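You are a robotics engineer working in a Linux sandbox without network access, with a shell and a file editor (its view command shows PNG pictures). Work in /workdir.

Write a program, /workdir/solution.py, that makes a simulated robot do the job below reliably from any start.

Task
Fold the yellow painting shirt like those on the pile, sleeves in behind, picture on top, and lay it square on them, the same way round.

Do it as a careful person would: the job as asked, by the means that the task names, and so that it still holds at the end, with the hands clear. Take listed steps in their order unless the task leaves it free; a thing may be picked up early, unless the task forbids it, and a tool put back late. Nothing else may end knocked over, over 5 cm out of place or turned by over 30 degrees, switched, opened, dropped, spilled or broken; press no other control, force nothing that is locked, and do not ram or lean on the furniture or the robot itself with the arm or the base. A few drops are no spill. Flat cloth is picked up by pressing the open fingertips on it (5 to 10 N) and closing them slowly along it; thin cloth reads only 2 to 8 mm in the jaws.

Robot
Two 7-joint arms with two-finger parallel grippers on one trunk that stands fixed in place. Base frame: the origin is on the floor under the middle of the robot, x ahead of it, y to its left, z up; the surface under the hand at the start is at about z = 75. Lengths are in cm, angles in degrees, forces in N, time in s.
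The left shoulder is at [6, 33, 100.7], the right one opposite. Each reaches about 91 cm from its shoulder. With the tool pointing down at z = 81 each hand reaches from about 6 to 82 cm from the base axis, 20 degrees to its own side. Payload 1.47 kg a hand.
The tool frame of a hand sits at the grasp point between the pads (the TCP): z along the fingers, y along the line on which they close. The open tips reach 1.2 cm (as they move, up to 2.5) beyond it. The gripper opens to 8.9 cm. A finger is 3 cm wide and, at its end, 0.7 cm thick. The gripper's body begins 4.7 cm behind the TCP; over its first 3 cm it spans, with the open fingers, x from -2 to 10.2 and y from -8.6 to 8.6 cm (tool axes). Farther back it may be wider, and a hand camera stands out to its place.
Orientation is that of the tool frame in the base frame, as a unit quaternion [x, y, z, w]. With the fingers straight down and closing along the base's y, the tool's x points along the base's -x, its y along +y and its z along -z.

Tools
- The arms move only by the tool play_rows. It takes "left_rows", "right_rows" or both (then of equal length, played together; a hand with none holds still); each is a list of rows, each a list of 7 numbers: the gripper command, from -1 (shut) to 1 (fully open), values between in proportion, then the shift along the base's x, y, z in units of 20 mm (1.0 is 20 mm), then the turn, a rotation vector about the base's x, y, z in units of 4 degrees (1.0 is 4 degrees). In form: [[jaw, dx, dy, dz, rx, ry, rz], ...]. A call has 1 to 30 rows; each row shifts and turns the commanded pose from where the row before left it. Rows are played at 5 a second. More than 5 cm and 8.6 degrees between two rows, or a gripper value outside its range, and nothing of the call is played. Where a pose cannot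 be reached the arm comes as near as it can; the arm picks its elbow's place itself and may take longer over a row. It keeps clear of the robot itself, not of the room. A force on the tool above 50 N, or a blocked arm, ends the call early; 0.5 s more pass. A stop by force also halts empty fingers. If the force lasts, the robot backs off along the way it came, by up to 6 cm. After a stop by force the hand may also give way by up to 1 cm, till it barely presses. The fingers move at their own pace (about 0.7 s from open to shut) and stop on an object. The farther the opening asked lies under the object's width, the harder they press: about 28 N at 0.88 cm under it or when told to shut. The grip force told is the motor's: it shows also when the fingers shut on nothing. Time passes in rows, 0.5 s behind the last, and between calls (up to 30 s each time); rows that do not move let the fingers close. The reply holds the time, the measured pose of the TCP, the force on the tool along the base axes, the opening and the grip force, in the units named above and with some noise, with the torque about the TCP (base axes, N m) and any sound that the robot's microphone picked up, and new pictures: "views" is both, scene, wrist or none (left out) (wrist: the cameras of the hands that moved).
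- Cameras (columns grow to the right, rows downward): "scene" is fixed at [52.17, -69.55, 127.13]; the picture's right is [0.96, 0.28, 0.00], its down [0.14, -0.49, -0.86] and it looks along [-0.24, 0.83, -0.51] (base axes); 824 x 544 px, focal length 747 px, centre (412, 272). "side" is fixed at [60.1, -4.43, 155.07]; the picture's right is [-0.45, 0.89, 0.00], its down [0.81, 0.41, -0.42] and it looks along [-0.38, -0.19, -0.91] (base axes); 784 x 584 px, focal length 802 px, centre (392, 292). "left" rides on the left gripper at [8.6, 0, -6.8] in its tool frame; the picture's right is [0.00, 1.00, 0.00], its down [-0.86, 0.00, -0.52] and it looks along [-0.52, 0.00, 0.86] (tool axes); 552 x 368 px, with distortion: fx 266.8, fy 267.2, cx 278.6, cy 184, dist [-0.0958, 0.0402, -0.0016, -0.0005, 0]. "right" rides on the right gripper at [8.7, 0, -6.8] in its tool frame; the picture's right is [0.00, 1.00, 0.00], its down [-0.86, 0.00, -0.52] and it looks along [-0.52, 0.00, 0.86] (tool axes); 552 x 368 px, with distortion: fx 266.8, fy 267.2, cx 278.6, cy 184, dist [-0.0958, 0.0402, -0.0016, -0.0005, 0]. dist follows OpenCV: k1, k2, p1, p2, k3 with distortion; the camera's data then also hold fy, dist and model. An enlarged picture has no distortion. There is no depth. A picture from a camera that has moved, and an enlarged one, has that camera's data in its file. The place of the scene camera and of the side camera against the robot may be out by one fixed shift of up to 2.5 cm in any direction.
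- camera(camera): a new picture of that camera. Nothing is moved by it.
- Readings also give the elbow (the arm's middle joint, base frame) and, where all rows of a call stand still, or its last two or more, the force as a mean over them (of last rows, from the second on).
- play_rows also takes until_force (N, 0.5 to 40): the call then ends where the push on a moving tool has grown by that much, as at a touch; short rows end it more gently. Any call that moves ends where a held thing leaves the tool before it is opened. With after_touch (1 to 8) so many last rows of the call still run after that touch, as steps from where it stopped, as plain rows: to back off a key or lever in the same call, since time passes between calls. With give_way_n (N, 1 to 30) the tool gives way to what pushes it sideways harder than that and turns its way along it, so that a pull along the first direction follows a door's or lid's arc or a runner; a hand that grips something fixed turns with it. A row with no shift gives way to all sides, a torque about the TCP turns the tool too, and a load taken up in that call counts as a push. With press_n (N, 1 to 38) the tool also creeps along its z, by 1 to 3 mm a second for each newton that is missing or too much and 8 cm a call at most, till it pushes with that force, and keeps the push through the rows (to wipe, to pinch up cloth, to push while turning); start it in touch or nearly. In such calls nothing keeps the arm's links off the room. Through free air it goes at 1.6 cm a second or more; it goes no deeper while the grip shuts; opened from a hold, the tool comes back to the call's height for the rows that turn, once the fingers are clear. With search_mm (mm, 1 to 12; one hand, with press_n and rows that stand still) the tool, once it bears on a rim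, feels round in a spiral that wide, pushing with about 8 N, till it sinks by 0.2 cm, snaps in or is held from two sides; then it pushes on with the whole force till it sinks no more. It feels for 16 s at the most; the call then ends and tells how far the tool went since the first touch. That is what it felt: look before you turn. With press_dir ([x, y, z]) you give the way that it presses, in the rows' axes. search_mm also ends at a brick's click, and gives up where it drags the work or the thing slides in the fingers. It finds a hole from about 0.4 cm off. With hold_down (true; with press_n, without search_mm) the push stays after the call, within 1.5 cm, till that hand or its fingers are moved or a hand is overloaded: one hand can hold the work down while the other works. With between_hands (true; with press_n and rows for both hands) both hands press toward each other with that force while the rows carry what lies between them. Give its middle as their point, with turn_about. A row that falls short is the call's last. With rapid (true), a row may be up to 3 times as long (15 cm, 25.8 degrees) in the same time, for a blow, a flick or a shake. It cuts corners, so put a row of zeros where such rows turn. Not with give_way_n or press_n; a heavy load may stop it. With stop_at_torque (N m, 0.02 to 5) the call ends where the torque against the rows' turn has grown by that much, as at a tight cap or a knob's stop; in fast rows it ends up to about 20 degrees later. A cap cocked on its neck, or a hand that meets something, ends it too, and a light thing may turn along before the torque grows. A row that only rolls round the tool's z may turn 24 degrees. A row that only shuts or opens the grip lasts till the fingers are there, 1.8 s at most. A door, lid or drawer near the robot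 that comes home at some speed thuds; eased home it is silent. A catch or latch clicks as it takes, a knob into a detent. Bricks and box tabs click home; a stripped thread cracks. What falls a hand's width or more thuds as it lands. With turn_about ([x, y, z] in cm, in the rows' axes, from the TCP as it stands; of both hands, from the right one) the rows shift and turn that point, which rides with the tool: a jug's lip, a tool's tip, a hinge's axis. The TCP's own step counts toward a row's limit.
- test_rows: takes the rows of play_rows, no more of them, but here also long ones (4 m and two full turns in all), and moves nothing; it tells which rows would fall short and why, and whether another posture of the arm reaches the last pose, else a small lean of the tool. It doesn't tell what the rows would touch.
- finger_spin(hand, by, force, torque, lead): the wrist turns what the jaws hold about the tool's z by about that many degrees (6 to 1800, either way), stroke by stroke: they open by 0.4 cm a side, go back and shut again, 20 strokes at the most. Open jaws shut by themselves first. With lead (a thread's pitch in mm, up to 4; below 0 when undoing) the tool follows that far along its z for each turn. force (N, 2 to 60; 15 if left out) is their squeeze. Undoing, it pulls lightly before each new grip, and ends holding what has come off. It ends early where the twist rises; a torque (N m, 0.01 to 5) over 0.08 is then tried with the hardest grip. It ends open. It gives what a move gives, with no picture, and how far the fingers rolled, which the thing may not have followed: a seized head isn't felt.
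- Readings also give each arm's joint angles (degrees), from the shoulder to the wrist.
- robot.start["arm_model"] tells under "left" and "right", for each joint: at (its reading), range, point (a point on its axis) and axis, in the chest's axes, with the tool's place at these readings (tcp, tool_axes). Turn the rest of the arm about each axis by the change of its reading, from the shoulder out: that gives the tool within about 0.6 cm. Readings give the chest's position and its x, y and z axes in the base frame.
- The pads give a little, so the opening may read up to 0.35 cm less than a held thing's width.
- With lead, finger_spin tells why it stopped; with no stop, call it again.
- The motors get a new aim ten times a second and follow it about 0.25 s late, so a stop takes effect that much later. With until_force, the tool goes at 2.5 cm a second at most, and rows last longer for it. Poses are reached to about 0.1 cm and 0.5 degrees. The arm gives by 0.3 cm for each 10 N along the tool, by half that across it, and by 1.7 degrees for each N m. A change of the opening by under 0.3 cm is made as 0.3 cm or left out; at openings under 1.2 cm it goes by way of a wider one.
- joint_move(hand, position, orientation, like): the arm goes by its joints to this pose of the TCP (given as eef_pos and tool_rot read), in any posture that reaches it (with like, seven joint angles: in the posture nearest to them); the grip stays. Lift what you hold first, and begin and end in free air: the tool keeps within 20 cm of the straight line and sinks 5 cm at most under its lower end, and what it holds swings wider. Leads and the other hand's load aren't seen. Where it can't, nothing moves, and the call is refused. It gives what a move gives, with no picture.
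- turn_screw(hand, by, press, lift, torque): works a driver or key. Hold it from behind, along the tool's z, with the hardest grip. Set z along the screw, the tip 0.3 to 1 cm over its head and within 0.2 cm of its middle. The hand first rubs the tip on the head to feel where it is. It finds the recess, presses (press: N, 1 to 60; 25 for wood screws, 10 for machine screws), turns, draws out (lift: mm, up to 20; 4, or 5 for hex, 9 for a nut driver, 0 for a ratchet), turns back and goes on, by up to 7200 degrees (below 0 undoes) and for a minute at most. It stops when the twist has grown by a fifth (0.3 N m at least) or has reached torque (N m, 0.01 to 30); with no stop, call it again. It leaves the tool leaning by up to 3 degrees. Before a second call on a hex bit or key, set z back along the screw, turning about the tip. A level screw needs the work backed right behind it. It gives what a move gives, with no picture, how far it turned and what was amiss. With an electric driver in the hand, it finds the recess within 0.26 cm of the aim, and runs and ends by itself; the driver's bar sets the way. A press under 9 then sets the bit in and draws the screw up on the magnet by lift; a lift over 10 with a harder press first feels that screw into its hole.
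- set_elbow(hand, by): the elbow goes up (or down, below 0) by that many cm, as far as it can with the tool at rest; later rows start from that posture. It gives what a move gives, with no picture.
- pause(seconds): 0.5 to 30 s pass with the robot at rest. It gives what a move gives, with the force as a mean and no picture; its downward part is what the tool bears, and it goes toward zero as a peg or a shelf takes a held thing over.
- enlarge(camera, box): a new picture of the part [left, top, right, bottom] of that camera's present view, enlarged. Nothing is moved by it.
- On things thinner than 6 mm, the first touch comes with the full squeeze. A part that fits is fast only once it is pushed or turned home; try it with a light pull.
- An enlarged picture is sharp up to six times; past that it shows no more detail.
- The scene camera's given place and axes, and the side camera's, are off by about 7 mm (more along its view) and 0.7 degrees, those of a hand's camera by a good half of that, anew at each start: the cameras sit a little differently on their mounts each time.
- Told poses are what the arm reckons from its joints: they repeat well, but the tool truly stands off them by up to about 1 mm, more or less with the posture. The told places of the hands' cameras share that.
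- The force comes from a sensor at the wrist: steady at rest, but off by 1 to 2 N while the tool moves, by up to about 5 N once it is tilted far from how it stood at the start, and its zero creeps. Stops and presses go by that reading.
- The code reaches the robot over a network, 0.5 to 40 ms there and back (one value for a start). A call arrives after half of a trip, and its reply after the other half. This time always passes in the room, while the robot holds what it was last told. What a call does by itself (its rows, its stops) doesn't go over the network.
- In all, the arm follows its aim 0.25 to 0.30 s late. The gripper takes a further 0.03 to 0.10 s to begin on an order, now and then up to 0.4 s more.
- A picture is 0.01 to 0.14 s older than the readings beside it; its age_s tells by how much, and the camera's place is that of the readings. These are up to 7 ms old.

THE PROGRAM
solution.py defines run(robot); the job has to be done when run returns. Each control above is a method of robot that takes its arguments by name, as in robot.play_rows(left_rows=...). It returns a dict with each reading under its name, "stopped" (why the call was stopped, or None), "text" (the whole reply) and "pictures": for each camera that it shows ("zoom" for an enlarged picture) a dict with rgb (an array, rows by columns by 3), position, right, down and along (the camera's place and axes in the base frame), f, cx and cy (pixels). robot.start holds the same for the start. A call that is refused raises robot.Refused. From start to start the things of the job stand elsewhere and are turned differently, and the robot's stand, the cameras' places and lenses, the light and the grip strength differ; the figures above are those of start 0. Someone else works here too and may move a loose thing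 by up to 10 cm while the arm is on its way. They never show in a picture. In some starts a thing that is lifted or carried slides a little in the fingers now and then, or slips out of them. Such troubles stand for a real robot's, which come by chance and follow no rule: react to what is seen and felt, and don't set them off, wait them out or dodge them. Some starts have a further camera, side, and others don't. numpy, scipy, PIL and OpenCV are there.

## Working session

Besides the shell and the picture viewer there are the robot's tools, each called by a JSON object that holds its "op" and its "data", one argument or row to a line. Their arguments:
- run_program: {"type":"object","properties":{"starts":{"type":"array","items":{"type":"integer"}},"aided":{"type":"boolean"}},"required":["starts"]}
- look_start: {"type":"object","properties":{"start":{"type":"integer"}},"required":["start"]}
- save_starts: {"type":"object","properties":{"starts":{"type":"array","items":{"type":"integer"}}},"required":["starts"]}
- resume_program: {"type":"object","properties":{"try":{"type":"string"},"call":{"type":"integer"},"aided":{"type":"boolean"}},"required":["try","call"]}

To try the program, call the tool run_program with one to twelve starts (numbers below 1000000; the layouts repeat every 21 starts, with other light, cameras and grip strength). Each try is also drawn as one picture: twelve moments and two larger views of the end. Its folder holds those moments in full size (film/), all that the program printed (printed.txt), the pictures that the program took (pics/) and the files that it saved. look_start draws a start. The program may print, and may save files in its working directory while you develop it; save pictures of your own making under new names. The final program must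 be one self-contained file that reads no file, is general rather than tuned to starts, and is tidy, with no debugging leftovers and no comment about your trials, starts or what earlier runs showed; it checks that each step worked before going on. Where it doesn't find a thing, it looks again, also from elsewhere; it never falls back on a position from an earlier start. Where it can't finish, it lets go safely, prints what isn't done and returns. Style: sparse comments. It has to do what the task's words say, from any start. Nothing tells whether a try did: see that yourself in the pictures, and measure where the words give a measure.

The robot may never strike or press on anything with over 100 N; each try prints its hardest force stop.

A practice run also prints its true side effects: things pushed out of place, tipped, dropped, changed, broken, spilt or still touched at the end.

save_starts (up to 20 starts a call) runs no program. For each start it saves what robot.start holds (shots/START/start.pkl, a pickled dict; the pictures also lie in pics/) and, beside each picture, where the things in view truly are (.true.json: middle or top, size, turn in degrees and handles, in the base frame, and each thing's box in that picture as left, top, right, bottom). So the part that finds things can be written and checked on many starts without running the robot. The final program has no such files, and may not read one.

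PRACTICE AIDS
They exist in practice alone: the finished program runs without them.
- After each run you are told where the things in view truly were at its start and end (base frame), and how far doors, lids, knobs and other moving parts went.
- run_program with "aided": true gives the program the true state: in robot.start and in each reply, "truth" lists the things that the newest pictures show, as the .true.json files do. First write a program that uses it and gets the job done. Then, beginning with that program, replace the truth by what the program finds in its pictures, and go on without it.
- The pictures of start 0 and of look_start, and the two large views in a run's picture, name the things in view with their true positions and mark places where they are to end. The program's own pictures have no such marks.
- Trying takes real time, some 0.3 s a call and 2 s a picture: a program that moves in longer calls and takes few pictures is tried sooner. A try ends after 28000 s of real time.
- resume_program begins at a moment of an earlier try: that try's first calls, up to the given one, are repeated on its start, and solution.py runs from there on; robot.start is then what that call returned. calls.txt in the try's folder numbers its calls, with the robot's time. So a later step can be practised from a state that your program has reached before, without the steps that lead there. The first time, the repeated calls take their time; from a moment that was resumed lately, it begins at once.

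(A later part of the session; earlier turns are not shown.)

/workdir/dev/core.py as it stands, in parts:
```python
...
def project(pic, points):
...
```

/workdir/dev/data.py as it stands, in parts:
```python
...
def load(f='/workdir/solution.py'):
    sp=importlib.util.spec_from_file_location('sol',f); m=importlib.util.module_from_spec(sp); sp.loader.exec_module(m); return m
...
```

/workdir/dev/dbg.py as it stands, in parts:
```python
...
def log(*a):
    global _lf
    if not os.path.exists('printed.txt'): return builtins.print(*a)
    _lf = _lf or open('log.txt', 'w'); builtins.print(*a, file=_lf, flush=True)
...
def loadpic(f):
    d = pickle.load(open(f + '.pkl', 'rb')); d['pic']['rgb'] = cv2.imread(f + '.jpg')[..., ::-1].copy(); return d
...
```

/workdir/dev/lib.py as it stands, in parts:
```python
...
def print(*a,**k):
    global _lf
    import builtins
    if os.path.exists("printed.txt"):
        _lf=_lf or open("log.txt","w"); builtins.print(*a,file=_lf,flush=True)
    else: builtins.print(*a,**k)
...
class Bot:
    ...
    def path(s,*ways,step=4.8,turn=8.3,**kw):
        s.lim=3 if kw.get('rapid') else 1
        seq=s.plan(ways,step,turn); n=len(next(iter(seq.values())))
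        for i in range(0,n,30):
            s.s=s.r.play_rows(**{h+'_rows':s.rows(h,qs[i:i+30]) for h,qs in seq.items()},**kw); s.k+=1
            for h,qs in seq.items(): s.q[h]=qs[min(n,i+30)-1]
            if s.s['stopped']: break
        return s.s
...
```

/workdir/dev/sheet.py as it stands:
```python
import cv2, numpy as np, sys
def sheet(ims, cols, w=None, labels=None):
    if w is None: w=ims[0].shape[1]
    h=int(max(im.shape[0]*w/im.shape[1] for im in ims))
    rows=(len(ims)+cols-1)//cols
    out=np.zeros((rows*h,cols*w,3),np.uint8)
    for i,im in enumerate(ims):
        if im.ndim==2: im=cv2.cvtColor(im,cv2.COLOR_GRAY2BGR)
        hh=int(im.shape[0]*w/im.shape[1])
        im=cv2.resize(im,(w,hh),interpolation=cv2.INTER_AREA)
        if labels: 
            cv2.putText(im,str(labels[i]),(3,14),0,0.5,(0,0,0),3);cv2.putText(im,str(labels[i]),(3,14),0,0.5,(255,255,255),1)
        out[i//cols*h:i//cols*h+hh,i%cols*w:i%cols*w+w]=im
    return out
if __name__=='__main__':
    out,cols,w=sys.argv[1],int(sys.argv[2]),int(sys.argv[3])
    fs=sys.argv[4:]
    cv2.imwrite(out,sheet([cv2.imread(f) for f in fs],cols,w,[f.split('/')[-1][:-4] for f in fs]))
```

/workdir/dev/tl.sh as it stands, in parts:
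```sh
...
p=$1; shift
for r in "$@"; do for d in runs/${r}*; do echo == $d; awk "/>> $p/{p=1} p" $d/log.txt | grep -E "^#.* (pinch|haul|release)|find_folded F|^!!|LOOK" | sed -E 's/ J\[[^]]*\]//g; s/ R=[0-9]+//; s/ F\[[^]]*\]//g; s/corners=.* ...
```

```bash
cd /workdir; for s in 40 30 38 42; do echo == $s;  awk '/>> fold_sides/{p=1} />> fetch_pile/{if(p) exit} p' runs/049_start$s/log.txt | grep -E "^#.* (pinch|haul)|>> fold|>> pinch" | sed -E 's/ J\[[^]]*\]//g; s/ R=[0-9]+//' | cut -c1-170 | grep -vE "^>> pinch"; done
```

```text
== 40
>> fold_sides call 81 (F([70.9  0. ],180,[0. 0.]),..)
>> fold_in call 81 (F([70.9  0. ],180,[0. 0.]),[ 3.3 12. ],1,8.6,1.60)
#84 pinch t=181.7(+1.1,3r) |r [ 67.8 -14.5  78.2] e=0.2 F[0.1 0.4 0.5] w=5.04 
#85 pinch t=183.8(+2.1,8r) |r [ 67.9 -12.   77.8] e=0.4 F[-0.5 -1.3  6.8] w=0.36 
#86 haul t=185.5(+1.7,6r) |r [67.5 -5.2 78.7] e=0.4 F[-0.4  0.   2. ] w=0.32 
>> fold_in call 89 (F([70.9  0. ],180,[0. 0.]),[  3.8 -12.7],-1,8.4,1.60)
#92 pinch t=195.3(+1.9,3r) |l [67.  15.2 77.9] e=0.2 F[-0.1  0.  -0.2] w=5.04 
#93 pinch t=197.4(+2.1,8r) |l [67.1 12.8 77.8] e=0.2 F[-0.9  1.7  7. ] w=0.4 
#94 haul t=199.3(+1.9,6r) |l [66.9  4.  78.5] e=0.5 F[-0.5  0.2  1. ] w=0.4 
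>> fold_in call 98 (F([71.1 -2.7],179,[0. 0.]),[32.9 15.1],1,8.8,1.70)
#100 pinch t=210.0(+1.9,3r) |r [ 38.  -19.4  78.1] e=0.1 F[0.  0.2 0.3] w=4.96 
#101 pinch t=212.2(+2.2,8r) |r [ 38.2 -16.9  77.8] e=0.3 F[-0.3 -0.7  6.9] w=0.4 
#102 haul t=214.3(+2.1,8r) |r [36.1 -4.4 78.8] e=0.4 F[ 0.4 -0.1  0.4] w=0.36 
>> fold_in call 105 (F([71.1 -2.5],178,[0. 0.]),[ 32.4 -15.7],-1,8.8,2.40)
#108 pinch t=223.3(+1.1,3r) |l [39.2 16.7 78. ] e=0.0 F[ 0.  -0.1 -0.4] w=4.96 
#109 pinch t=225.4(+2.1,8r) |l [39.3 14.2 77.7] e=0.3 F[-0.5  1.7  6.7] w=0.4 
#110 haul t=227.7(+2.3,8r) |l [36.6  0.3 79.5] e=0.4 F[-0.2  0.4 -0.3] w=0.4 
>> fold_hem_over call 113 (F([71.1 -2.5],178,[0. 0.]),..)
#115 pinch t=236.4(+1.9,3r) |l [70.4  5.9 78.3] e=0.1 F[-0.1  0.2 -0.5] w=4.76 |r [71.2 -8.1 78.1] e=0.1 F[0.1 0.5 0.2] w=4.76 
#116 pinch t=238.6(+2.2,8r) |l [68.2  5.8 78. ] e=0.4 F[1.2 0.3 5.3] w=0.44 |r [69.  -7.9 77.9] e=0.3 F[ 1.5 -0.3  5.2] w=0.44 
#117 haul t=242.4(+3.8,16r) |l [32.3  6.1 79.7] e=0.6 F[-0.4  0.1 -0.1] w=0.24 |r [30.8 -8.  79.5] e=0.6 F[0.2 0.6 0.5] w=0.4 
== 30
>> fold_sides call 82 (F([71.2  0.8],180,[0. 0.]),..)
>> fold_in call 82 (F([71.2  0.8],180,[0. 0.]),[ 3.2 12.3],1,8.7,1.60)
#85 pinch t=183.0(+1.3,3r) |r [ 67.9 -14.1  77.9] e=0.1 F[-0.2  0.1  0.1] w=5.04 
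#86 pinch t=185.1(+2.1,8r) |r [ 68.2 -11.6  77.8] e=0.3 F[-0.6 -1.3  6.6] w=0.32 
#87 haul t=186.9(+1.8,6r) |r [67.7 -4.2 78.5] e=0.5 F[-0.3 -0.3  0.9] w=0.32 
>> fold_in call 91 (F([71.2  0.8],180,[0. 0.]),[  3.5 -13. ],-1,8.8,1.60)
#93 pinch t=197.8(+1.9,3r) |l [67.8 16.4 77.9] e=0.2 F[-0.1  0.3  0.5] w=5.0 
#94 pinch t=199.9(+2.1,8r) |l [68.  14.1 77.8] e=0.3 F[-0.5  1.9  6.9] w=0.32 
#95 haul t=201.8(+1.9,6r) |l [67.6  5.2 78.6] e=0.5 F[-0.5  0.4  1.7] w=0.32 
>> fold_in call 98 (F([71.8  0.8],179,[0. 0.]),[32.3 16.8],1,8.7,1.70)
#101 pinch t=211.2(+1.9,3r) |r [ 39.2 -18.1  78. ] e=0.1 F[0.1 0.5 0.7] w=4.96 
#102 pinch t=213.3(+2.1,8r) |r [ 39.4 -15.7  77.9] e=0.2 F[-0.2 -1.6  6.9] w=0.4 
#103 haul t=215.7(+2.4,9r) |r [37.4  0.6 78.8] e=0.3 F[-0.2 -0.3  1.3] w=0.36 
>> fold_in call 107 (F([71.2  0.5],178,[0. 0.]),[ 32.5 -15.4],-1,8.7,2.40)
#109 pinch t=224.7(+1.1,3r) |l [39.2 19.3 78. ] e=0.1 F[0.  0.3 0.5] w=5.04 
#110 pinch t=226.8(+2.1,8r) |l [39.4 16.9 77.9] e=0.3 F[0.1 2.  6.1] w=0.44 
#111 haul t=229.0(+2.2,8r) |l [36.7  3.5 79.6] e=0.3 F[0.  0.4 0.5] w=0.44 
>> fold_hem_over call 114 (F([71.2  0.5],178,[0. 0.]),..)
#116 pinch t=237.0(+1.9,3r) |l [71.   7.3 78.4] e=0.2 F[-0.2  0.6  0.3] w=4.81 |r [69.9 -6.  78.3] e=0.3 F[-0.5  0.  -0.1] w=4.81 
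#117 pinch t=239.2(+2.2,8r) |l [68.8  7.2 77.8] e=0.7 F[0.6 0.  5.4] w=0.27 |r [67.6 -6.  77.8] e=0.5 F[ 1.3 -0.1  5.1] w=0.27 
#118 haul t=243.0(+3.8,16r) |l [30.7  8.4 79.9] e=0.4 F[0.  0.5 0.4] w=0.27 |r [31.  -5.2 79.6] e=0.5 F[-0.1  0.5  0.5] w=0.27 
== 38
>> fold_sides call 75 (F([70.6  0.6],181,[0. 0.]),..)
>> fold_in call 75 (F([70.6  0.6],181,[0. 0.]),[ 3. 12.],1,8.2,1.60)
#78 pinch t=175.1(+2.0,3r) |r [ 67.8 -14.   78.1] e=0.2 F[ 0.5  0.  -0.1] w=5.04 
#79 pinch t=177.2(+2.1,8r) |r [ 68.  -11.5  77.8] e=0.4 F[ 0.5 -1.3  7.2] w=0.32 
#80 haul t=179.0(+1.8,6r) |r [67.6 -3.9 78.6] e=0.5 F[ 0.6 -0.1  0.5] w=0.32 
>> fold_in call 83 (F([70.6  0.6],181,[0. 0.]),[  2.9 -13.3],-1,9.0,1.60)
#86 pinch t=189.2(+2.0,3r) |l [67.4 16.5 78.2] e=0.3 F[-0.3  0.2 -0.5] w=4.96 
#87 pinch t=191.3(+2.1,8r) |l [67.7 14.  77.8] e=0.4 F[-0.5  1.3  6.4] w=0.32 
#88 haul t=193.2(+1.9,6r) |l [67.5  5.2 78.5] e=0.6 F[ 0.1 -0.2  0.4] w=0.28 
>> fold_in call 91 (F([71.2  0.8],-179,[0. 0.]),[29.8 19.7],1,8.7,1.70)
#94 pinch t=203.4(+1.1,3r) |r [ 41.7 -21.9  78. ] e=0.1 F[0.5 0.7 0. ] w=5.0 
#95 pinch t=205.6(+2.2,8r) |r [ 41.8 -19.4  77.8] e=0.3 F[ 1.4 -1.1  6.6] w=0.32 
#96 haul t=208.4(+2.8,11r) |r [39.2  2.7 78.8] e=0.4 F[0.8 0.3 0.3] w=0.32 
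>> fold_in call 99 (F([70.9  1.2],-179,[0. 0.]),[ 32.2 -14.7],-1,8.7,2.40)
#102 pinch t=218.5(+1.2,3r) |l [38.4 18.2 78. ] e=0.1 F[-0.3 -0.1  0. ] w=5.0 
#103 pinch t=220.7(+2.2,8r) |l [38.6 15.6 77.9] e=0.3 F[0.2 1.6 8.5] w=0.36 
#104 haul t=222.8(+2.1,8r) |l [36.5  3.6 79.5] e=0.4 F[ 0.2  0.  -0.1] w=0.36 
>> fold_hem_over call 107 (F([70.9  1.2],-179,[0. 0.]),..)
#109 pinch t=232.3(+1.9,3r) |l [70.2  7.9 78.1] e=0.2 F[-0.2 -0.7  0.1] w=4.8 |r [70.5 -6.4 77.9] e=0.1 F[ 0.9 -0.1  1. ] w=4.76 
#110 pinch t=234.5(+2.2,8r) |l [68.1  7.7 78. ] e=0.3 F[ 1.  -0.1  5.8] w=0.36 |r [68.4 -6.3 78. ] e=0.3 F[1.8 0.5 6.2] w=0.28 
#111 haul t=238.2(+3.7,16r) |l [29.7  6.8 79.6] e=0.7 F[ 0.  -0.4  0.5] w=0.36 |r [29.6 -7.5 79.5] e=0.7 F[0.3 0.3 0.2] w=0.28 
== 42
>> fold_sides call 147 (F([71.1 -4.5],179,[0. 0.]),..)
>> fold_in call 147 (F([71.1 -4.5],179,[0. 0.]),[ 3.4 12.6],1,8.5,1.60)
#149 pinch t=330.0(+1.3,3r) |r [ 67.5 -19.5  78. ] e=0.0 F[-0.5  0.2  0.1] w=5.0 
#150 pinch t=332.1(+2.1,8r) |r [ 67.8 -17.   77.7] e=0.4 F[-0.1 -1.1  6.8] w=0.32 
#151 haul t=333.9(+1.8,6r) |r [67.4 -8.6 78.7] e=0.4 F[-0.1 -0.2  1.3] w=0.32 
>> fold_in call 154 (F([71.1 -4.5],179,[0. 0.]),[  3.3 -12.6],-1,8.4,1.60)
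#157 pinch t=345.3(+2.0,3r) |l [67.8 10.7 77.9] e=0.2 F[ 0.1 -0.3  0.4] w=5.04 
#158 pinch t=347.4(+2.1,8r) |l [68.   8.3 77.7] e=0.3 F[-0.1  1.6  7.8] w=0.36 
#159 haul t=350.0(+2.6,6r) |l [67.5 -0.3 78.5] e=0.6 F[ 0.3 -0.2  0.3] w=0.36 
>> fold_in call 163 (F([71.2 -3.3],-179,[0. 0.]),[33.  15.9],1,8.6,1.70)
#165 pinch t=360.3(+1.3,3r) |r [ 38.7 -22.6  78.1] e=0.0 F[ 0.1 -0.6  1. ] w=4.96 
#166 pinch t=362.4(+2.1,8r) |r [ 38.8 -20.1  77.7] e=0.4 F[-0.4 -2.1  7.4] w=0.44 
#167 haul t=365.4(+3.0,8r) |r [36.  -5.5 78.9] e=0.3 F[ 0.3 -1.1  0.5] w=0.44 
>> fold_in call 170 (F([71.2 -3.1],-179,[0. 0.]),[ 31.7 -13.8],-1,8.6,2.40)
#173 pinch t=375.4(+1.1,3r) |l [39.2 13.2 78. ] e=0.1 F[-0.1 -0.3  0.3] w=4.96 
#174 pinch t=377.6(+2.2,8r) |l [39.4 10.6 77.8] e=0.3 F[0.  1.3 6.5] w=0.4 
#175 haul t=379.5(+1.9,7r) |l [37.3 -0.1 79.5] e=0.4 F[ 0.4 -0.2  0.2] w=0.4 
>> fold_hem_over call 179 (F([71.2 -3.1],-179,[0. 0.]),..)
#181 pinch t=391.3(+2.0,3r) |l [70.9  3.  78.4] e=0.1 F[-0.3 -0.2  0.1] w=4.88 |r [70.2 -9.2 78.1] e=0.1 F[-0.1 -0.3  0.9] w=4.84 
#182 pinch t=393.4(+2.1,8r) |l [68.7  2.7 78. ] e=0.6 F[ 1.2 -0.3  5.5] w=0.32 |r [67.9 -9.1 77.9] e=0.3 F[ 1.3 -0.9  5.6] w=0.36 
#183 haul t=398.0(+4.6,16r) |l [30.9  3.  79.7] e=0.7 F[ 0.1 -0.6  0.3] w=0.32 |r [31.9 -9.3 79.6] e=0.5 F[-0.3 -0.1  0.3] w=0.36 
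```

```bash
cd /workdir; cat > dev/tru.py <<'P'
import sys,glob,re,pickle,numpy as np
np.set_printoptions(precision=1,suppress=True,linewidth=220,floatmode='fixed')
def loc(P,c,a):
    a=np.radians(a); return (np.array(P)[...,:2]-c[:2])@np.array([[np.cos(a),-np.sin(a)],[np.sin(a),np.cos(a)]])
for run in sys.argv[1:]:
  for d in sorted(glob.glob(f'/workdir/runs/{run}_start*')):
    call=None;pk=None
    for l in open(d+'/log.txt'):
        if l.startswith('LOOK'): call=int(l.split()[3])
        if l.startswith('<< find_folded'):
            m=re.search(r'F\(\[(.*?)\],(.*?),\[(.*?)\]',l); t=[t for t in pickle.load(open(f'{d}/p{call:03d}.pkl','rb'))['truth'] if t['name'].startswith('yel')][0]
            c=np.array(m[1].split(),float); a=float(m[2]); sz=np.array(m[3].split(),float); C=loc(t['corners'],c,a)
            pk=f"pk {sz} rear {np.sort(C[:,0])[:2]+sz[0]/2} n{loc(t['neck'],c,a)} hem{loc(t['own_corners'][:2],c,a).ravel()} h{t['top_z']-75:.1f}"
        if l.startswith('<< inspect'):
            T=pickle.load(open(f'{d}/p{call:03d}.pkl','rb'))['truth']; t=[t for t in T if t['name'].startswith('yel')][0]; P=[t for t in T if t['name'].startswith('fol')]
            if not P: print(d[-2:],'no pile'); continue
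            p=max(P,key=lambda t:t['centre'][2]); c=np.array(p['centre']); a=p['yaw']+90
            C=loc(t['corners'],c,a); C=C[np.argsort(np.arctan2(C[:,1],C[:,0]))]
            print(d.split('start')[-1],l.split()[2],pk,'| rear',C[[0,3],0]+11.45,'R',C[[0,1],1]+9.45,'L',C[[3,2],1]-9.45,'n',loc(t['neck'],c,a),'hem',loc(t['own_corners'][:2],c,a).ravel(),f"h{t['top_z']-79.2:.1f}")
P
python3 dev/tru.py 049 | sed 's/  */ /g'
```

```text
26 0.53 pk [21.2 17.4] rear [0.2 0.4] n[ 8.1 -0.2] hem[ 9.9 -1.1 9.8 2.2] h4.0 | rear [0.2 0.4] R [1.5 3.2] L [-0.5 -0.9] n [9.0 1.5] hem [ 7.4 1.7 6.7 -1.7] h3.8
28 0.55 pk [22.1 19.8] rear [0.1 0.3] n[ 7.7 -0.2] hem[ 9.4 -1.4 9.7 1.1] h3.8 | rear [1.6 0.1] R [-0.1 3.0] L [-0.8 0.9] n [9.9 1.5] hem [ 7.7 5.4 9.2 -2.7] h3.3
30 0.88 pk [21.4 18.8] rear [1.1 1.5] n[9.6 0.8] hem[ 9.5 -1.2 8.5 4.7] h4.2 | rear [1.8 1.3] R [0.2 1.8] L [-0.7 -1.2] n [11.3 0.3] hem [ 7.7 4.0 4.9 -4.5] h3.6
30 1.25 pk [21.6 18.8] rear [1.2 1.4] n[9.7 0.8] hem[10.0 -2.1 9.6 2.1] h4.0 | rear [2.8 1.1] R [0.6 2.3] L [-1.0 -0.3] n [11.9 1.5] hem [ 7.2 4.5 7.7 -6.1] h3.7
32 0.55 pk [21.6 19.3] rear [0.2 0.6] n[8.4 2.1] hem[10.4 -1.1 9.5 2.0] h4.3 | rear [2.3 1.7] R [0.0 1.3] L [-0.2 0.1] n [11.0 -1.1] hem [ 9.5 4.1 8.7 -2.3] h3.4
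34 0.85 pk [22.2 19.4] rear [0.6 0.6] n[8.0 0.9] hem[ 8.9 -3.0 9.6 2.5] h4.3 | rear [0.6 0.4] R [0.5 0.1] L [-0.2 -1.2] n [ 9.3 -0.4] hem [ 9.0 7.5 9.0 -3.8] h3.4
34 1.05 pk [22.1 19.7] rear [0.4 1.4] n[8.0 0.7] hem[ 9.9 -2.2 8.9 -0.2] h4.5 | rear [2.4 0.7] R [-0.6 -0.5] L [-2.0 -0.3] n [10.6 -0.3] hem [ 8.7 4.9 9.1 -4.0] h3.3
36 0.48 pk [21.0 18.8] rear [0.3 0.5] n[8.9 0.1] hem[10.3 -1.6 6.3 0.3] h4.4 | rear [ 0.2 -0.2] R [ 0.6 -0.4] L [-1.5 -0.5] n [9.0 0.1] hem [ 7.9 5.2 5.5 -1.1] h3.5
38 0.34 pk [21.8 19.3] rear [0.7 1.9] n[9.0 0.2] hem[11.0 -1.4 10.2 2.4] h4.7 | rear [2.0 1.2] R [0.7 0.3] L [-0.2 -1.3] n [10.5 0.3] hem [ 9.5 3.2 10.4 -7.2] h3.8
39 0.86 pk [22.2 20.0] rear [0.5 1.0] n[9.0 0.1] hem[ 9.3 -0.7 9.6 0.4] h3.8 | rear [0.3 1.0] R [ 0.0 -0.3] L [-0.2 -1.1] n [10.1 -1.3] hem [ 7.7 2.6 6.9 -3.8] h3.4
40 1.27 pk [21.8 19.8] rear [0.5 0.7] n[ 8.8 -0.5] hem[ 8.5 -3.1 10.2 7.5] h5.0 | rear [ 0.5 -0.5] R [1.8 4.0] L [0.2 1.6] n [9.8 3.3] hem [ 4.1 5.6 5.6 -7.1] h3.2
40 1.37 pk [21.0 19.3] rear [0.8 1.5] n[10.0 0.8] hem[ 9.0 -2.3 10.5 9.3] h4.8 | rear [-1.1 -0.1] R [ 1.7 -2.4] L [-0.9 0.3] n [ 9.0 -0.4] hem [ 6.4 4.8 5.5 -10.9] h3.4
42 1.22 pk [21.4 17.2] rear [0.3 0.7] n[9.6 0.9] hem[ 9.8 -0.6 6.3 0.1] h4.1 | rear [1.8 2.1] R [0.8 0.3] L [-2.1 -2.0] n [11.9 -2.2] hem [ 7.2 5.9 6.6 -3.1] h3.5
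44 0.56 pk [21.9 19.6] rear [-0.1 1.7] n[ 8.4 -0.6] hem[ 9.7 -0.7 9.9 1.1] h3.8 | rear [0.6 1.1] R [1.2 0.4] L [ 0.4 -0.9] n [9.5 0.7] hem [ 8.0 3.4 8.7 -4.9] h3.2
58 0.28 pk [21.3 18.5] rear [-0.3 0.3] n[ 8.5 -0.2] hem[ 9.7 -2.1 9.5 2.4] h4.2 | rear [ 0.3 -0.1] R [ 0.9 -0.2] L [-0.7 -1.1] n [ 9.0 -0.3] hem [ 7.7 4.7 8.9 -5.1] h3.3
```

```bash
cd /workdir; cat > dev/zoomv.py <<'P'
import sys,glob,os,re; sys.path.insert(0,'/workdir/dev')
from mock import *
from sheet import *
m=load()
def zoom(d,name,at,half=12,pts=(),level=75.5,px=400):
    call=[int(l.split()[3]) for l in open(d+'/log.txt') if l.startswith('LOOK '+name)][0]
    D=m.loadpic(f'{d}/p{call:03d}'); s=np.linspace(half,-half,px); x,y=np.meshgrid(at[0]+s,at[1]+s,indexing='ij')
    uv=m.project(D['pic'],np.dstack([x,y,np.full_like(x,level)])).astype(np.float32)
    im=np.ascontiguousarray(cv2.remap(D['pic']['rgb'],uv[...,0],uv[...,1],cv2.INTER_CUBIC)[...,::-1])
    t=[t for t in D['truth'] or [] if t['name'].startswith('yel')]
    for i,p in enumerate((t[0]['own_corners'][:2] if t else [])+list(pts)):
        cv2.circle(im,(int((at[1]+half-p[1])/2/half*px),int((at[0]+half-p[0])/2/half*px)),3,(255,0,255) if i<2 else (0,0,0),-1)
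    return im
if __name__=='__main__':
    ims=[];L=[]
    for s,vs,at in [(40,('v10','v11'),(64,-9)),(40,('v30','v31'),(64,-9)),(30,('v10','v11'),(64,-9)),(39,('v10','v11'),(64,-14))]:
        for v in vs: ims.append(zoom(f'/workdir/runs/049_start{s}',v,at)); L.append(f'{s} {v}')
    cv2.imwrite('/workdir/pics/a.png',sheet(ims,4,380,L))
P
python3 dev/zoomv.py; grep -E "LOOK v(10|11|30|31)" runs/049_start40/log.txt | sed 's/corners=.* top_z/top_z/' ; grep -A12 "LOOK v30" runs/049_start40/log.txt | cut -c1-150; grep -A12 ">> lay call" runs/049_start40/log.txt | grep -E "haul|release" | tail -3 | cut -c1-220
```

```text
LOOK v10_lay_by_hem call 81 top_z=77.9 own_corners=[[70.1,13.7,76.5],[70.8,-15.3,76.0],[40.1,-15.3,75.1],[40.2,15.1,75.1]] lies_open=0.94 neck=[28.5,-1.6,75.2]
LOOK v11_fold_in call 89 top_z=77.9 own_corners=[[69.9,15.1,76.5],[72.7,-8.0,76.2],[42.5,-14.5,75.1],[40.2,15.2,75.1]] lies_open=0.87 neck=[29.3,-2.5,75.2]
LOOK v30_lay_by_hem call 255 top_z=77.8 own_corners=[[70.1,13.5,76.9],[69.8,-14.3,76.8],[39.5,-14.6,75.1],[39.7,14.0,75.1]] lies_open=0.89 neck=[28.3,-0.7,75.4]
LOOK v31_fold_in call 264 top_z=78.3 own_corners=[[68.9,16.8,76.8],[71.6,-6.3,76.1],[41.8,-13.2,75.1],[39.5,14.0,75.1]] lies_open=0.81 neck=[29.1,-1.4,75.6]
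LOOK v30_lay_by_hem call 255 corners=[[35.8,17.9,76.0],[34.3,-18.7,75.7],[70.6,-15.0,76.6],[70.4,14.2,76.2]] top_z=77.8 own_corners=[[70.1,13.5,76.9],
HEM F([69.5 -0.1],179,[0. 0.]) H area 1296 pink 0 flat True
    ((14.8,15.3,15.3,15.8,15.9,19.8,41.4,38.9),(15.2,15.2,15.3,15.2,15.1,19.6,41.7,39.0))
>> fold_sides call 255 (F([69.5 -0.1],179,[0. 0.]),..)
>> fold_in call 255 (F([69.5 -0.1],179,[0. 0.]),[ 2.2 11.6],1,8.1,1.60)
>> pinch call 255 ((3.0,{right:{p:[ 67.2 -11.6  75. ],az:-1.04,lean:[ 0. -0.]}},{right:([ 67.2 -11.6],[0. 1.])}))
#256 park t=545.1(+2.8,7r) R=1452 |l [ 38.   44.8 111.8] e=0.4 F[ 0.9  0.6 -0.5] w=8.88 J[-9,-26,-8,117,-4,89,4] 
#257 fly t=548.0(+2.9,8r) R=1453 |r [ 67.2 -14.1  84.6] e=0.2 F[ 0.4 -0.1  0.4] w=5.04 J[9,40,11,80,-9,60,23] 
#258 pinch t=549.9(+1.9,3r) R=1456 |r [ 67.2 -14.2  78. ] e=0.1 F[0.4 0.3 0.3] w=5.04 J[9,46,10,82,-9,53,23] 
#259 pinch t=552.0(+2.1,8r) R=1462 |r [ 67.4 -11.7  77.8] e=0.3 F[-0.1 -1.2  6.5] w=0.36 J[12,48,10,79,-10,53,26] 
#260 haul t=553.9(+1.9,6r) R=1467 |r [67.1 -4.7 78.6] e=0.5 F[ 0.4 -0.2  1.6] w=0.36 J[18,54,10,68,-9,60,30] 
#261 release t=555.6(+1.7,6r) R=1472 |r [67.  -1.3 88.1] e=0.2 F[ 0.  -0.3  0.1] w=2.6 J[22,51,10,56,-8,74,32] 
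#262 park t=557.9(+2.3,9r) R=1475 |r [ 38.  -45.  111.5] e=0.0 F[0.6 0.5 0.7] w=2.6 J[-7,-26,-10,117,-4,89,4] 
#250 haul t=530.9(+3.9,16r) R=1430 |l [ 22.3  12.4 123.9] e=0.6 F[ 0.4  0.1 -0.5] w=0.32 J[20,-33,16,98,10,114,38] |r [ 22.4 -12.4 123.9] e=0.6 F[0.3 0.2 0.1] w=0.4 J[17,-33,18,98,11,114,36] 
#251 haul t=535.0(+4.1,17r) R=1442 |l [68.5 12.5 78.9] e=0.0 F[ 0.6  0.3 -0.5] w=0.32 J[13,49,8,75,-7,57,22] |r [ 68.5 -12.5  78.9] e=0.1 F[0.2 0.  0.4] w=0.4 J[11,49,10,75,-9,57,23] 
#252 release t=537.5(+2.5,6r) R=1448 |l [68.5 15.9 88.3] e=0.2 F[ 0.4  0.3 -0.4] w=2.64 J[10,40,8,74,-6,66,18] |r [ 68.5 -15.8  88.5] e=0.1 F[0.2 0.  0.3] w=2.64 J[8,40,11,74,-7,66,19] 
```

View /workdir/pics/a.png

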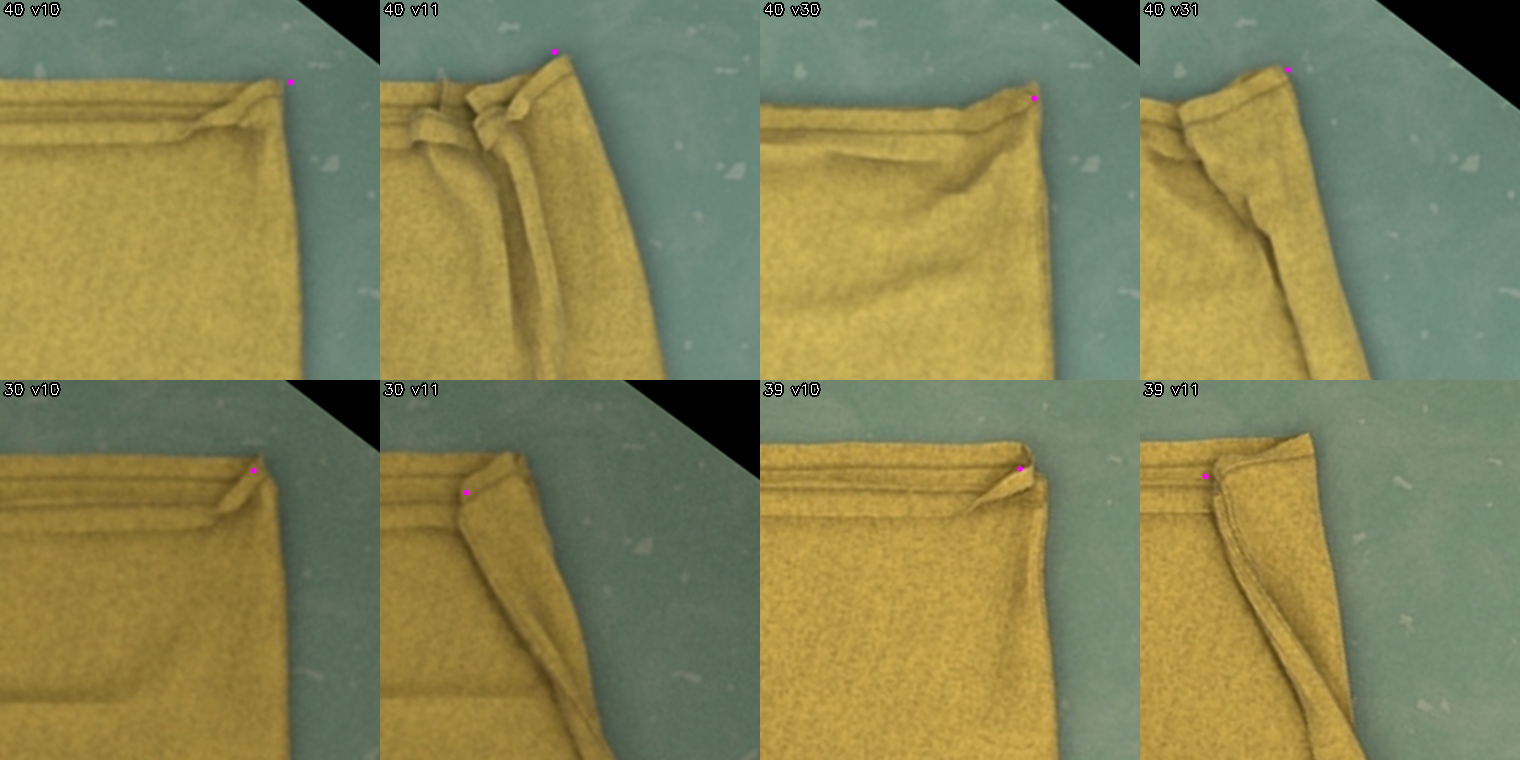

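```bash
cd /workdir; cat > dev/corn.py <<'P'
import sys,glob,re,numpy as np,json
np.set_printoptions(precision=1,suppress=True,linewidth=220,floatmode='fixed')
A=[]
for run in sys.argv[1:]:
  for d in sorted(glob.glob(f'/workdir/runs/{run}_start*')):
    S=[];n=9
    for l in open(d+'/log.txt'):
        if l.startswith('LOOK') and 'own_corners' in l:
            cur=np.array(json.loads(re.search(r'own_corners=(\S+)',l)[1]))[:2]; cur=cur[np.argsort(cur[:,1])]; top=float(re.search(r'top_z=(\S+)',l)[1])
        if l.startswith('>> fold_sides'): S=[(cur,top)]; n=0
        if l.startswith('>> fold_in'):
            n+=1
            if n in(2,3): S.append((cur,top))
            if n==3:
                a,b,c=[s[0] for s in S]; A.append([np.linalg.norm(a[0]-a[1]),*(a[:,2]-75),S[0][1]-75,b[0,1]-a[0,1],b[1,1]-a[1,1],b[1,1]-c[1,1],c[0,1]-b[0,1]])
                print(d.split('/')[-1],'width/zR/zL/top/R moved/L slid/L moved/R slid',np.array(A[-1]))
print(np.mean(A,0),np.std(A,0))
P
python3 dev/corn.py 048 049; for s in 39 42; do grep -B7 -A1 "^!! TROUBLE pinch" runs/049_start$s/log.txt | grep -vE "^(HEM|LOOK|   )" | cut -c1-250; done; awk '/>> transfer/{p=1} />> pat/{p=0} p' runs/049_start42/log.txt | cut -c1-220; cat runs/049_*/log.txt | grep -c _by_joints
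```

```text
048_start21 width/zR/zL/top/R moved/L slid/L moved/R slid [29.9  0.2  0.8  2.2 12.6  0.5 16.0 -1.6]
048_start21 width/zR/zL/top/R moved/L slid/L moved/R slid [30.2  1.4  1.2  2.8 14.5  0.2 15.2 -2.4]
048_start22 width/zR/zL/top/R moved/L slid/L moved/R slid [28.0  1.2  1.2  2.6 16.3  1.4 13.4 -2.2]
048_start22 width/zR/zL/top/R moved/L slid/L moved/R slid [27.5  1.2  1.7  3.3 15.8  0.6 14.1 -2.7]
048_start23 width/zR/zL/top/R moved/L slid/L moved/R slid [30.0  2.3  1.6  2.8 16.8  0.8 14.2 -0.6]
048_start23 width/zR/zL/top/R moved/L slid/L moved/R slid [27.7  1.8  1.6  2.7 14.7  0.7 14.6 -1.2]
048_start24 width/zR/zL/top/R moved/L slid/L moved/R slid [29.3  1.1  1.1  3.0 13.7  0.0 14.3 -1.2]
048_start25 width/zR/zL/top/R moved/L slid/L moved/R slid [29.6  1.5  0.2  3.5 14.0  0.1 13.5 -0.1]
048_start27 width/zR/zL/top/R moved/L slid/L moved/R slid [29.9  1.0  0.9  3.4 14.0  0.5 15.3 -1.4]
048_start27 width/zR/zL/top/R moved/L slid/L moved/R slid [28.8  1.9  1.5  2.6 15.7  0.4 15.1 -2.2]
048_start29 width/zR/zL/top/R moved/L slid/L moved/R slid [28.1  0.9  1.1  2.8 13.1  0.2 14.5 -0.4]
048_start31 width/zR/zL/top/R moved/L slid/L moved/R slid [29.0  1.7  1.6  3.2 15.7  0.1 14.5 -2.7]
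048_start31 width/zR/zL/top/R moved/L slid/L moved/R slid [28.9  1.7  1.9  3.2 14.9  0.8 16.0 -1.9]
048_start33 width/zR/zL/top/R moved/L slid/L moved/R slid [30.0  1.5  4.0  4.0 14.5 -0.2 18.0 -3.3]
048_start35 width/zR/zL/top/R moved/L slid/L moved/R slid [29.8  1.3  0.3  2.3 15.8  0.5 14.1 -1.6]
048_start35 width/zR/zL/top/R moved/L slid/L moved/R slid [30.2  1.2  0.2  2.6 14.2  0.7 14.2 -1.2]
048_start37 width/zR/zL/top/R moved/L slid/L moved/R slid [29.2  1.9  0.7  2.3 16.1  0.4 16.7 -3.6]
048_start37 width/zR/zL/top/R moved/L slid/L moved/R slid [27.8  1.7  0.3  2.3 15.8  1.5 14.4 -5.1]
048_start41 width/zR/zL/top/R moved/L slid/L moved/R slid [28.7  1.5  1.7  3.2 14.7  1.6 15.3 -1.3]
048_start41 width/zR/zL/top/R moved/L slid/L moved/R slid [28.9  1.1  0.9  2.4 13.9  0.3 13.4 -0.4]
049_start26 width/zR/zL/top/R moved/L slid/L moved/R slid [30.9  0.2  1.3  3.2 14.9  0.4 14.6 -1.4]
049_start28 width/zR/zL/top/R moved/L slid/L moved/R slid [29.1  1.1  1.6  3.4 12.3  0.1 12.4 -0.1]
049_start30 width/zR/zL/top/R moved/L slid/L moved/R slid [27.7  1.9  1.3  2.3 10.6  0.7 13.6 -0.3]
049_start30 width/zR/zL/top/R moved/L slid/L moved/R slid [28.5  1.0  0.6  2.8 14.5  0.7 10.9 -0.1]
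049_start32 width/zR/zL/top/R moved/L slid/L moved/R slid [28.6  1.0  1.6  2.8 12.2  0.5 13.3 -0.1]
049_start34 width/zR/zL/top/R moved/L slid/L moved/R slid [28.4  1.2  0.8  2.1 12.7  0.3 11.8 -0.2]
049_start34 width/zR/zL/top/R moved/L slid/L moved/R slid [29.6  1.5  1.4  3.1 15.3  0.6 14.6 -0.7]
049_start36 width/zR/zL/top/R moved/L slid/L moved/R slid [29.5  2.1  0.6  2.5 14.7  0.1 13.9 -1.2]
049_start38 width/zR/zL/top/R moved/L slid/L moved/R slid [29.6  0.8  1.3  2.3 13.1  0.9 13.9 -0.1]
049_start39 width/zR/zL/top/R moved/L slid/L moved/R slid [28.5  1.9  1.5  3.4 12.3  0.5 14.2  0.2]
049_start39 width/zR/zL/top/R moved/L slid/L moved/R slid [27.9  1.5  1.2  3.4 11.8  0.1 13.5  0.0]
049_start40 width/zR/zL/top/R moved/L slid/L moved/R slid [29.0  1.0  1.5  2.9  7.3  1.4 14.9 -0.8]
049_start40 width/zR/zL/top/R moved/L slid/L moved/R slid [27.8  1.8  1.9  2.8  8.0  3.3 11.9  0.0]
049_start42 width/zR/zL/top/R moved/L slid/L moved/R slid [30.3  0.5  0.8  3.1 15.2  0.2 13.6 -0.4]
049_start44 width/zR/zL/top/R moved/L slid/L moved/R slid [30.0  1.2  0.7  3.1 13.3  0.7 14.5  0.1]
049_start58 width/zR/zL/top/R moved/L slid/L moved/R slid [29.9  1.5  0.2  3.2 13.0  0.4 12.8  0.0]
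[29.1  1.3  1.2  2.9 13.8  0.6 14.2 -1.2] [0.9 0.5 0.7 0.4 2.1 0.6 1.3 1.2]
STRIP 2:-8.2/8.2 6:-8.4/9.0 10:-8.5/9.5 14:-8.5/9.7 18:-8.5/9.7 22:-8.3/9.7 26:-8.0/9.8 30:-8.0/9.8 34:-8.4/9.6 38:-8.5/9.6 u -0.2 44.0
>> fold_hem_over call 106 (F([72.3 -4.6],180,[0. 0.]),..)
>> pinch call 106 ((32.6,{right:{p:[ 69.4 -11.4  75. ],az:-90.4,lean:[-0. -0.]},left:{p:[68.8  1.7 75.2],az:89.6,lean:[-0.1 -8. ]}},{right:([ 69.4 -11.4],[-1.  0.]),left:([68.8  2. ],[-1.  0.])}))
#107 fly t=220.2(+3.1,9r) R=625 |l [71.   2.1 84.5] e=0.1 F[-0.2  0.3  0. ] w=4.88 J[13,57,21,56,-11,63,118] |r [ 71.9 -11.5  84.5] e=0.1 F[0.2 0.6 0.3] w=4.8 J[38,61,-42,54,37,76,94] 
#108 pinch t=221.5(+1.3,3r) R=628 |l [71.1  2.1 78.3] e=0.1 F[0.4 0.  1.2] w=4.88 J[12,62,22,58,-14,57,118] |r [ 71.8 -11.5  78.1] e=0.1 F[-0.1  0.5  0.7] w=4.8 J[38,65,-40,57,38,69,93] 
#109 pinch t=223.6(+2.1,8r) R=640 |l [69.   2.  78.2] e=0.3 F[1.  0.7 6.7] w=0.32 J[10,56,22,69,-13,51,120] |r [ 69.6 -11.5  78. ] e=0.2 F[1.4 0.4 5.7] w=0.0 J[43,60,-40,68,38,64,91] 
!! TROUBLE pinch the fingers did not catch the cloth
>> let_go call 109 ()
>> lay_by_sleeves call 56 (..,[ 36.2 -23.4],[66.1  4.6])
>> pinch call 56 ((1.60,{right:{p:[ 38.7 -21.6  75. ],az:-53.7,lean:[ 0. -0.]},left:{p:[66.1  6.4 75. ],az:-46.0,lean:[ 0. -0.]}},{right:([ 38.7 -21.6],[0.8 0.6]),left:([66.1  6.4],[-0.7 -0.7])}))
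#57 fly t=121.0(+3.1,8r) R=395 |l [68.   8.2 84.5] e=0.1 F[ 0.   0.2 -0.1] w=5.04 J[-5,56,48,67,-40,72,-6] |r [ 36.6 -22.9  84.5] e=0.1 F[0.6 0.1 0.6] w=4.96 J[41,-18,-24,156,-11,41,80] 
#58 pinch t=123.0(+2.0,3r) R=401 |l [67.9  8.1 78. ] e=0.1 F[-0.3  0.1  0.6] w=5.04 J[-4,61,44,69,-42,66,-5] |r [ 36.6 -23.1  78. ] e=0.2 F[ 0.6 -0.1  0.5] w=4.96 J[42,-5,-26,159,-6,25,76] 
#59 pinch t=125.1(+2.1,8r) R=415 |l [66.3  6.3 77.9] e=0.2 F[0.5 1.  6.6] w=0.0 J[-4,59,44,74,-42,63,-1] |r [ 38.7 -21.5  77.7] e=0.4 F[-0.8 -1.5  8.1] w=0.28 J[44,0,-25,154,0,25,73] 
!! TROUBLE pinch the fingers did not catch the cloth
>> let_go call 59 ()
--
>> lay_by_hem call 105 (F([72.6 -3.8],180,[0. 0.]),..,True)
>> pinch call 105 ((0.10,{left:{p:[69.5  9.3 75. ],az:-89.9,lean:[ 0. -0.]},right:{p:[ 69.7 -17.1  75. ],az:-89.9,lean:[ 0. -0.]}},{left:([69.5  9.3],[-1. -0.]),right:([ 69.7 -17.1],[-1. -0.])}))
#106 fly t=236.1(+3.4,9r) R=748 |l [71.8  9.5 84.7] e=0.3 F[-0.1 -0.1 -0.1] w=4.8 J[15,54,9,57,-8,68,-67] |r [ 72.2 -17.   84.5] e=0.1 F[ 0.5 -0.1  0. ] w=4.76 J[39,61,-50,60,44,76,86] 
#107 pinch t=238.0(+1.9,3r) R=754 |l [71.8  9.4 77.8] e=0.2 F[ 0.2 -0.2  0.3] w=4.8 J[15,58,9,61,-9,59,-67] |r [ 72.1 -17.   78. ] e=0.1 F[ 0.1 -0.5  0.5] w=4.76 J[40,66,-49,63,47,70,83] 
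#108 pinch t=240.2(+2.2,8r) R=765 |l [69.6  9.4 77.7] e=0.3 F[ 1.7 -0.4  6.6] w=0.44 J[14,52,9,72,-9,54,-65] |r [ 70.  -17.1  77.8] e=0.3 F[1.3 0.1 6. ] w=0.04 J[44,62,-50,73,48,66,82] 
!! TROUBLE pinch the fingers did not catch the cloth
>> let_go call 108 ()
>> transfer call 202 (F([38.9 -3.2],-179,[21.4 17.2]),F([ 34.9 -41.3],14,[22.2 18.2]),79.2)
>> pinch call 202 ((37.5,{left:{p:[45.6  3.2 75. ],az:90.8,lean:[-0.  0.]},right:{p:[45.7 -8.9 75.4],az:-89.2,lean:[-0.2 15. ]}},{left:([45.6  3.2],[-1. -0.]),right:([45.8 -9.5],[-1. -0.])}))
#203 fly t=434.2(+2.7,9r) R=1158 |l [48.4  3.2 84.5] e=0.0 F[ 0.  -0.2  0.4] w=5.55 J[68,21,-35,115,17,48,114] |r [48.6 -9.7 84.8] e=0.2 F[ 0.  -1.4  0.4] w=5.6 J[-91,-24,112,126,50,50,78] 
#204 fly t=435.2(+1.0,2r) R=1158 |l [48.4  3.2 89.5] e=0.1 F[ 0.5 -0.1  0. ] w=5.55 J[70,17,-37,112,12,55,118] |r [48.6 -9.6 89.8] e=0.1 F[-0.4  0.   0.2] w=5.6 J[-82,-20,102,124,42,55,84] 
#205 park t=437.2(+2.0,7r) R=1159 |l [ 38.   45.1 111.3] e=0.2 F[ 0.  -0.5  0.3] w=5.55 J[58,-50,-46,115,-34,102,36] 
#206 _by_joints t=439.4(+2.2,0r) R=1160 |l [ 38.   45.  111.5] F[-0.2 -0.1  0.5] w=5.55 J[-20,-26,-1,117,0,88,0] |r [48.6 -9.6 89.8] F[ 0.2 -0.6  0.2] w=5.6 J[-82,-20,102,124,42,55,84] 
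#207 park t=442.2(+2.8,7r) R=1162 |r [ 38.1 -44.9 111.5] e=0.1 F[ 0.2 -0.7  0.4] w=5.6 J[-49,-28,21,117,10,90,-10] 
#208 _by_joints t=445.4(+3.2,0r) R=1164 |l [48.5  3.2 93.5] F[0.  0.3 0.1] w=5.55 J[32,11,4,109,-1,60,126] |r [ 38.1 -45.  111.4] F[ 0.2 -0.6  0.3] w=5.6 J[-49,-28,21,117,10,90,-10] 
#209 _by_joints t=449.2(+3.8,0r) R=1165 |l [48.4  3.2 93.5] F[0.2 0.  0.3] w=5.55 J[32,11,4,109,-1,60,126] |r [48.6 -9.6 93.4] F[-0.2 -0.3  0.1] w=5.6 J[19,1,4,123,18,51,102] 
#210 fly t=450.3(+1.1,2r) R=1166 |l [48.4  3.2 84.5] e=0.0 F[0.1 0.1 0.4] w=5.55 J[32,18,3,116,-2,47,127] |r [48.5 -9.4 84.8] e=0.1 F[-0.1 -0.3  0.4] w=5.6 J[20,10,5,129,21,38,98] 
#211 pinch t=451.4(+1.1,3r) R=1169 |l [48.4  3.2 78.2] e=0.1 F[0.1 0.1 2.8] w=5.55 J[32,25,3,117,-2,38,128] |r [48.5 -9.5 78.4] e=0.1 F[-0.5 -0.3  2.5] w=5.6 J[19,18,7,130,26,28,92] 
#212 pinch t=453.8(+2.4,9r) R=1184 |l [45.9  3.  78.3] e=0.3 F[ 2.7 -0.6  9.4] w=0.6 J[34,22,3,122,-2,36,129] |r [46.1 -9.4 78.5] e=0.4 F[1.5 0.7 9.4] w=0.84 J[20,15,8,135,27,26,92] 
#213 haul t=456.6(+2.8,11r) R=1198 |l [ 50.2   3.3 101.5] e=0.8 F[ 0.7 -1.7 -0.1] w=0.48 J[32,11,3,95,0,74,125] |r [ 50.4  -9.5 101.5] e=0.7 F[-0.2  1.  -0.4] w=0.72 J[19,1,4,110,15,65,105] 
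#214 haul t=459.7(+3.1,13r) R=1211 |l [ 44.1 -31.6 102. ] e=0.1 F[ 1.1 -3.3 -0.3] w=0.48 J[56,43,6,55,-5,60,165] |r [ 47.8 -45.2 102. ] e=0.1 F[-0.9  2.7  0.2] w=0.72 J[-2,-1,-20,109,12,82,51] 
#215 haul t=463.1(+3.4,14r) R=1229 |l [ 26.2 -36.6  83.5] e=0.2 F[ 1.5 -2.9  1.2] w=0.48 J[78,56,-7,57,7,60,175] |r [ 29.6 -49.8  83.4] e=0.2 F[-0.1  3.1  1.4] w=0.72 J[-12,-14,-29,153,2,51,34] 
#216 release t=466.0(+2.9,8r) R=1238 |l [ 20.4 -37.8  92.9] e=0.2 F[-0.1  0.3  0.4] w=2.6 J[90,49,-21,56,17,67,176] |r [ 23.9 -51.2  92.9] e=0.1 F[-0.3 -0.4  0.2] w=2.64 J[-20,-33,-28,149,-7,74,36] 
65
```

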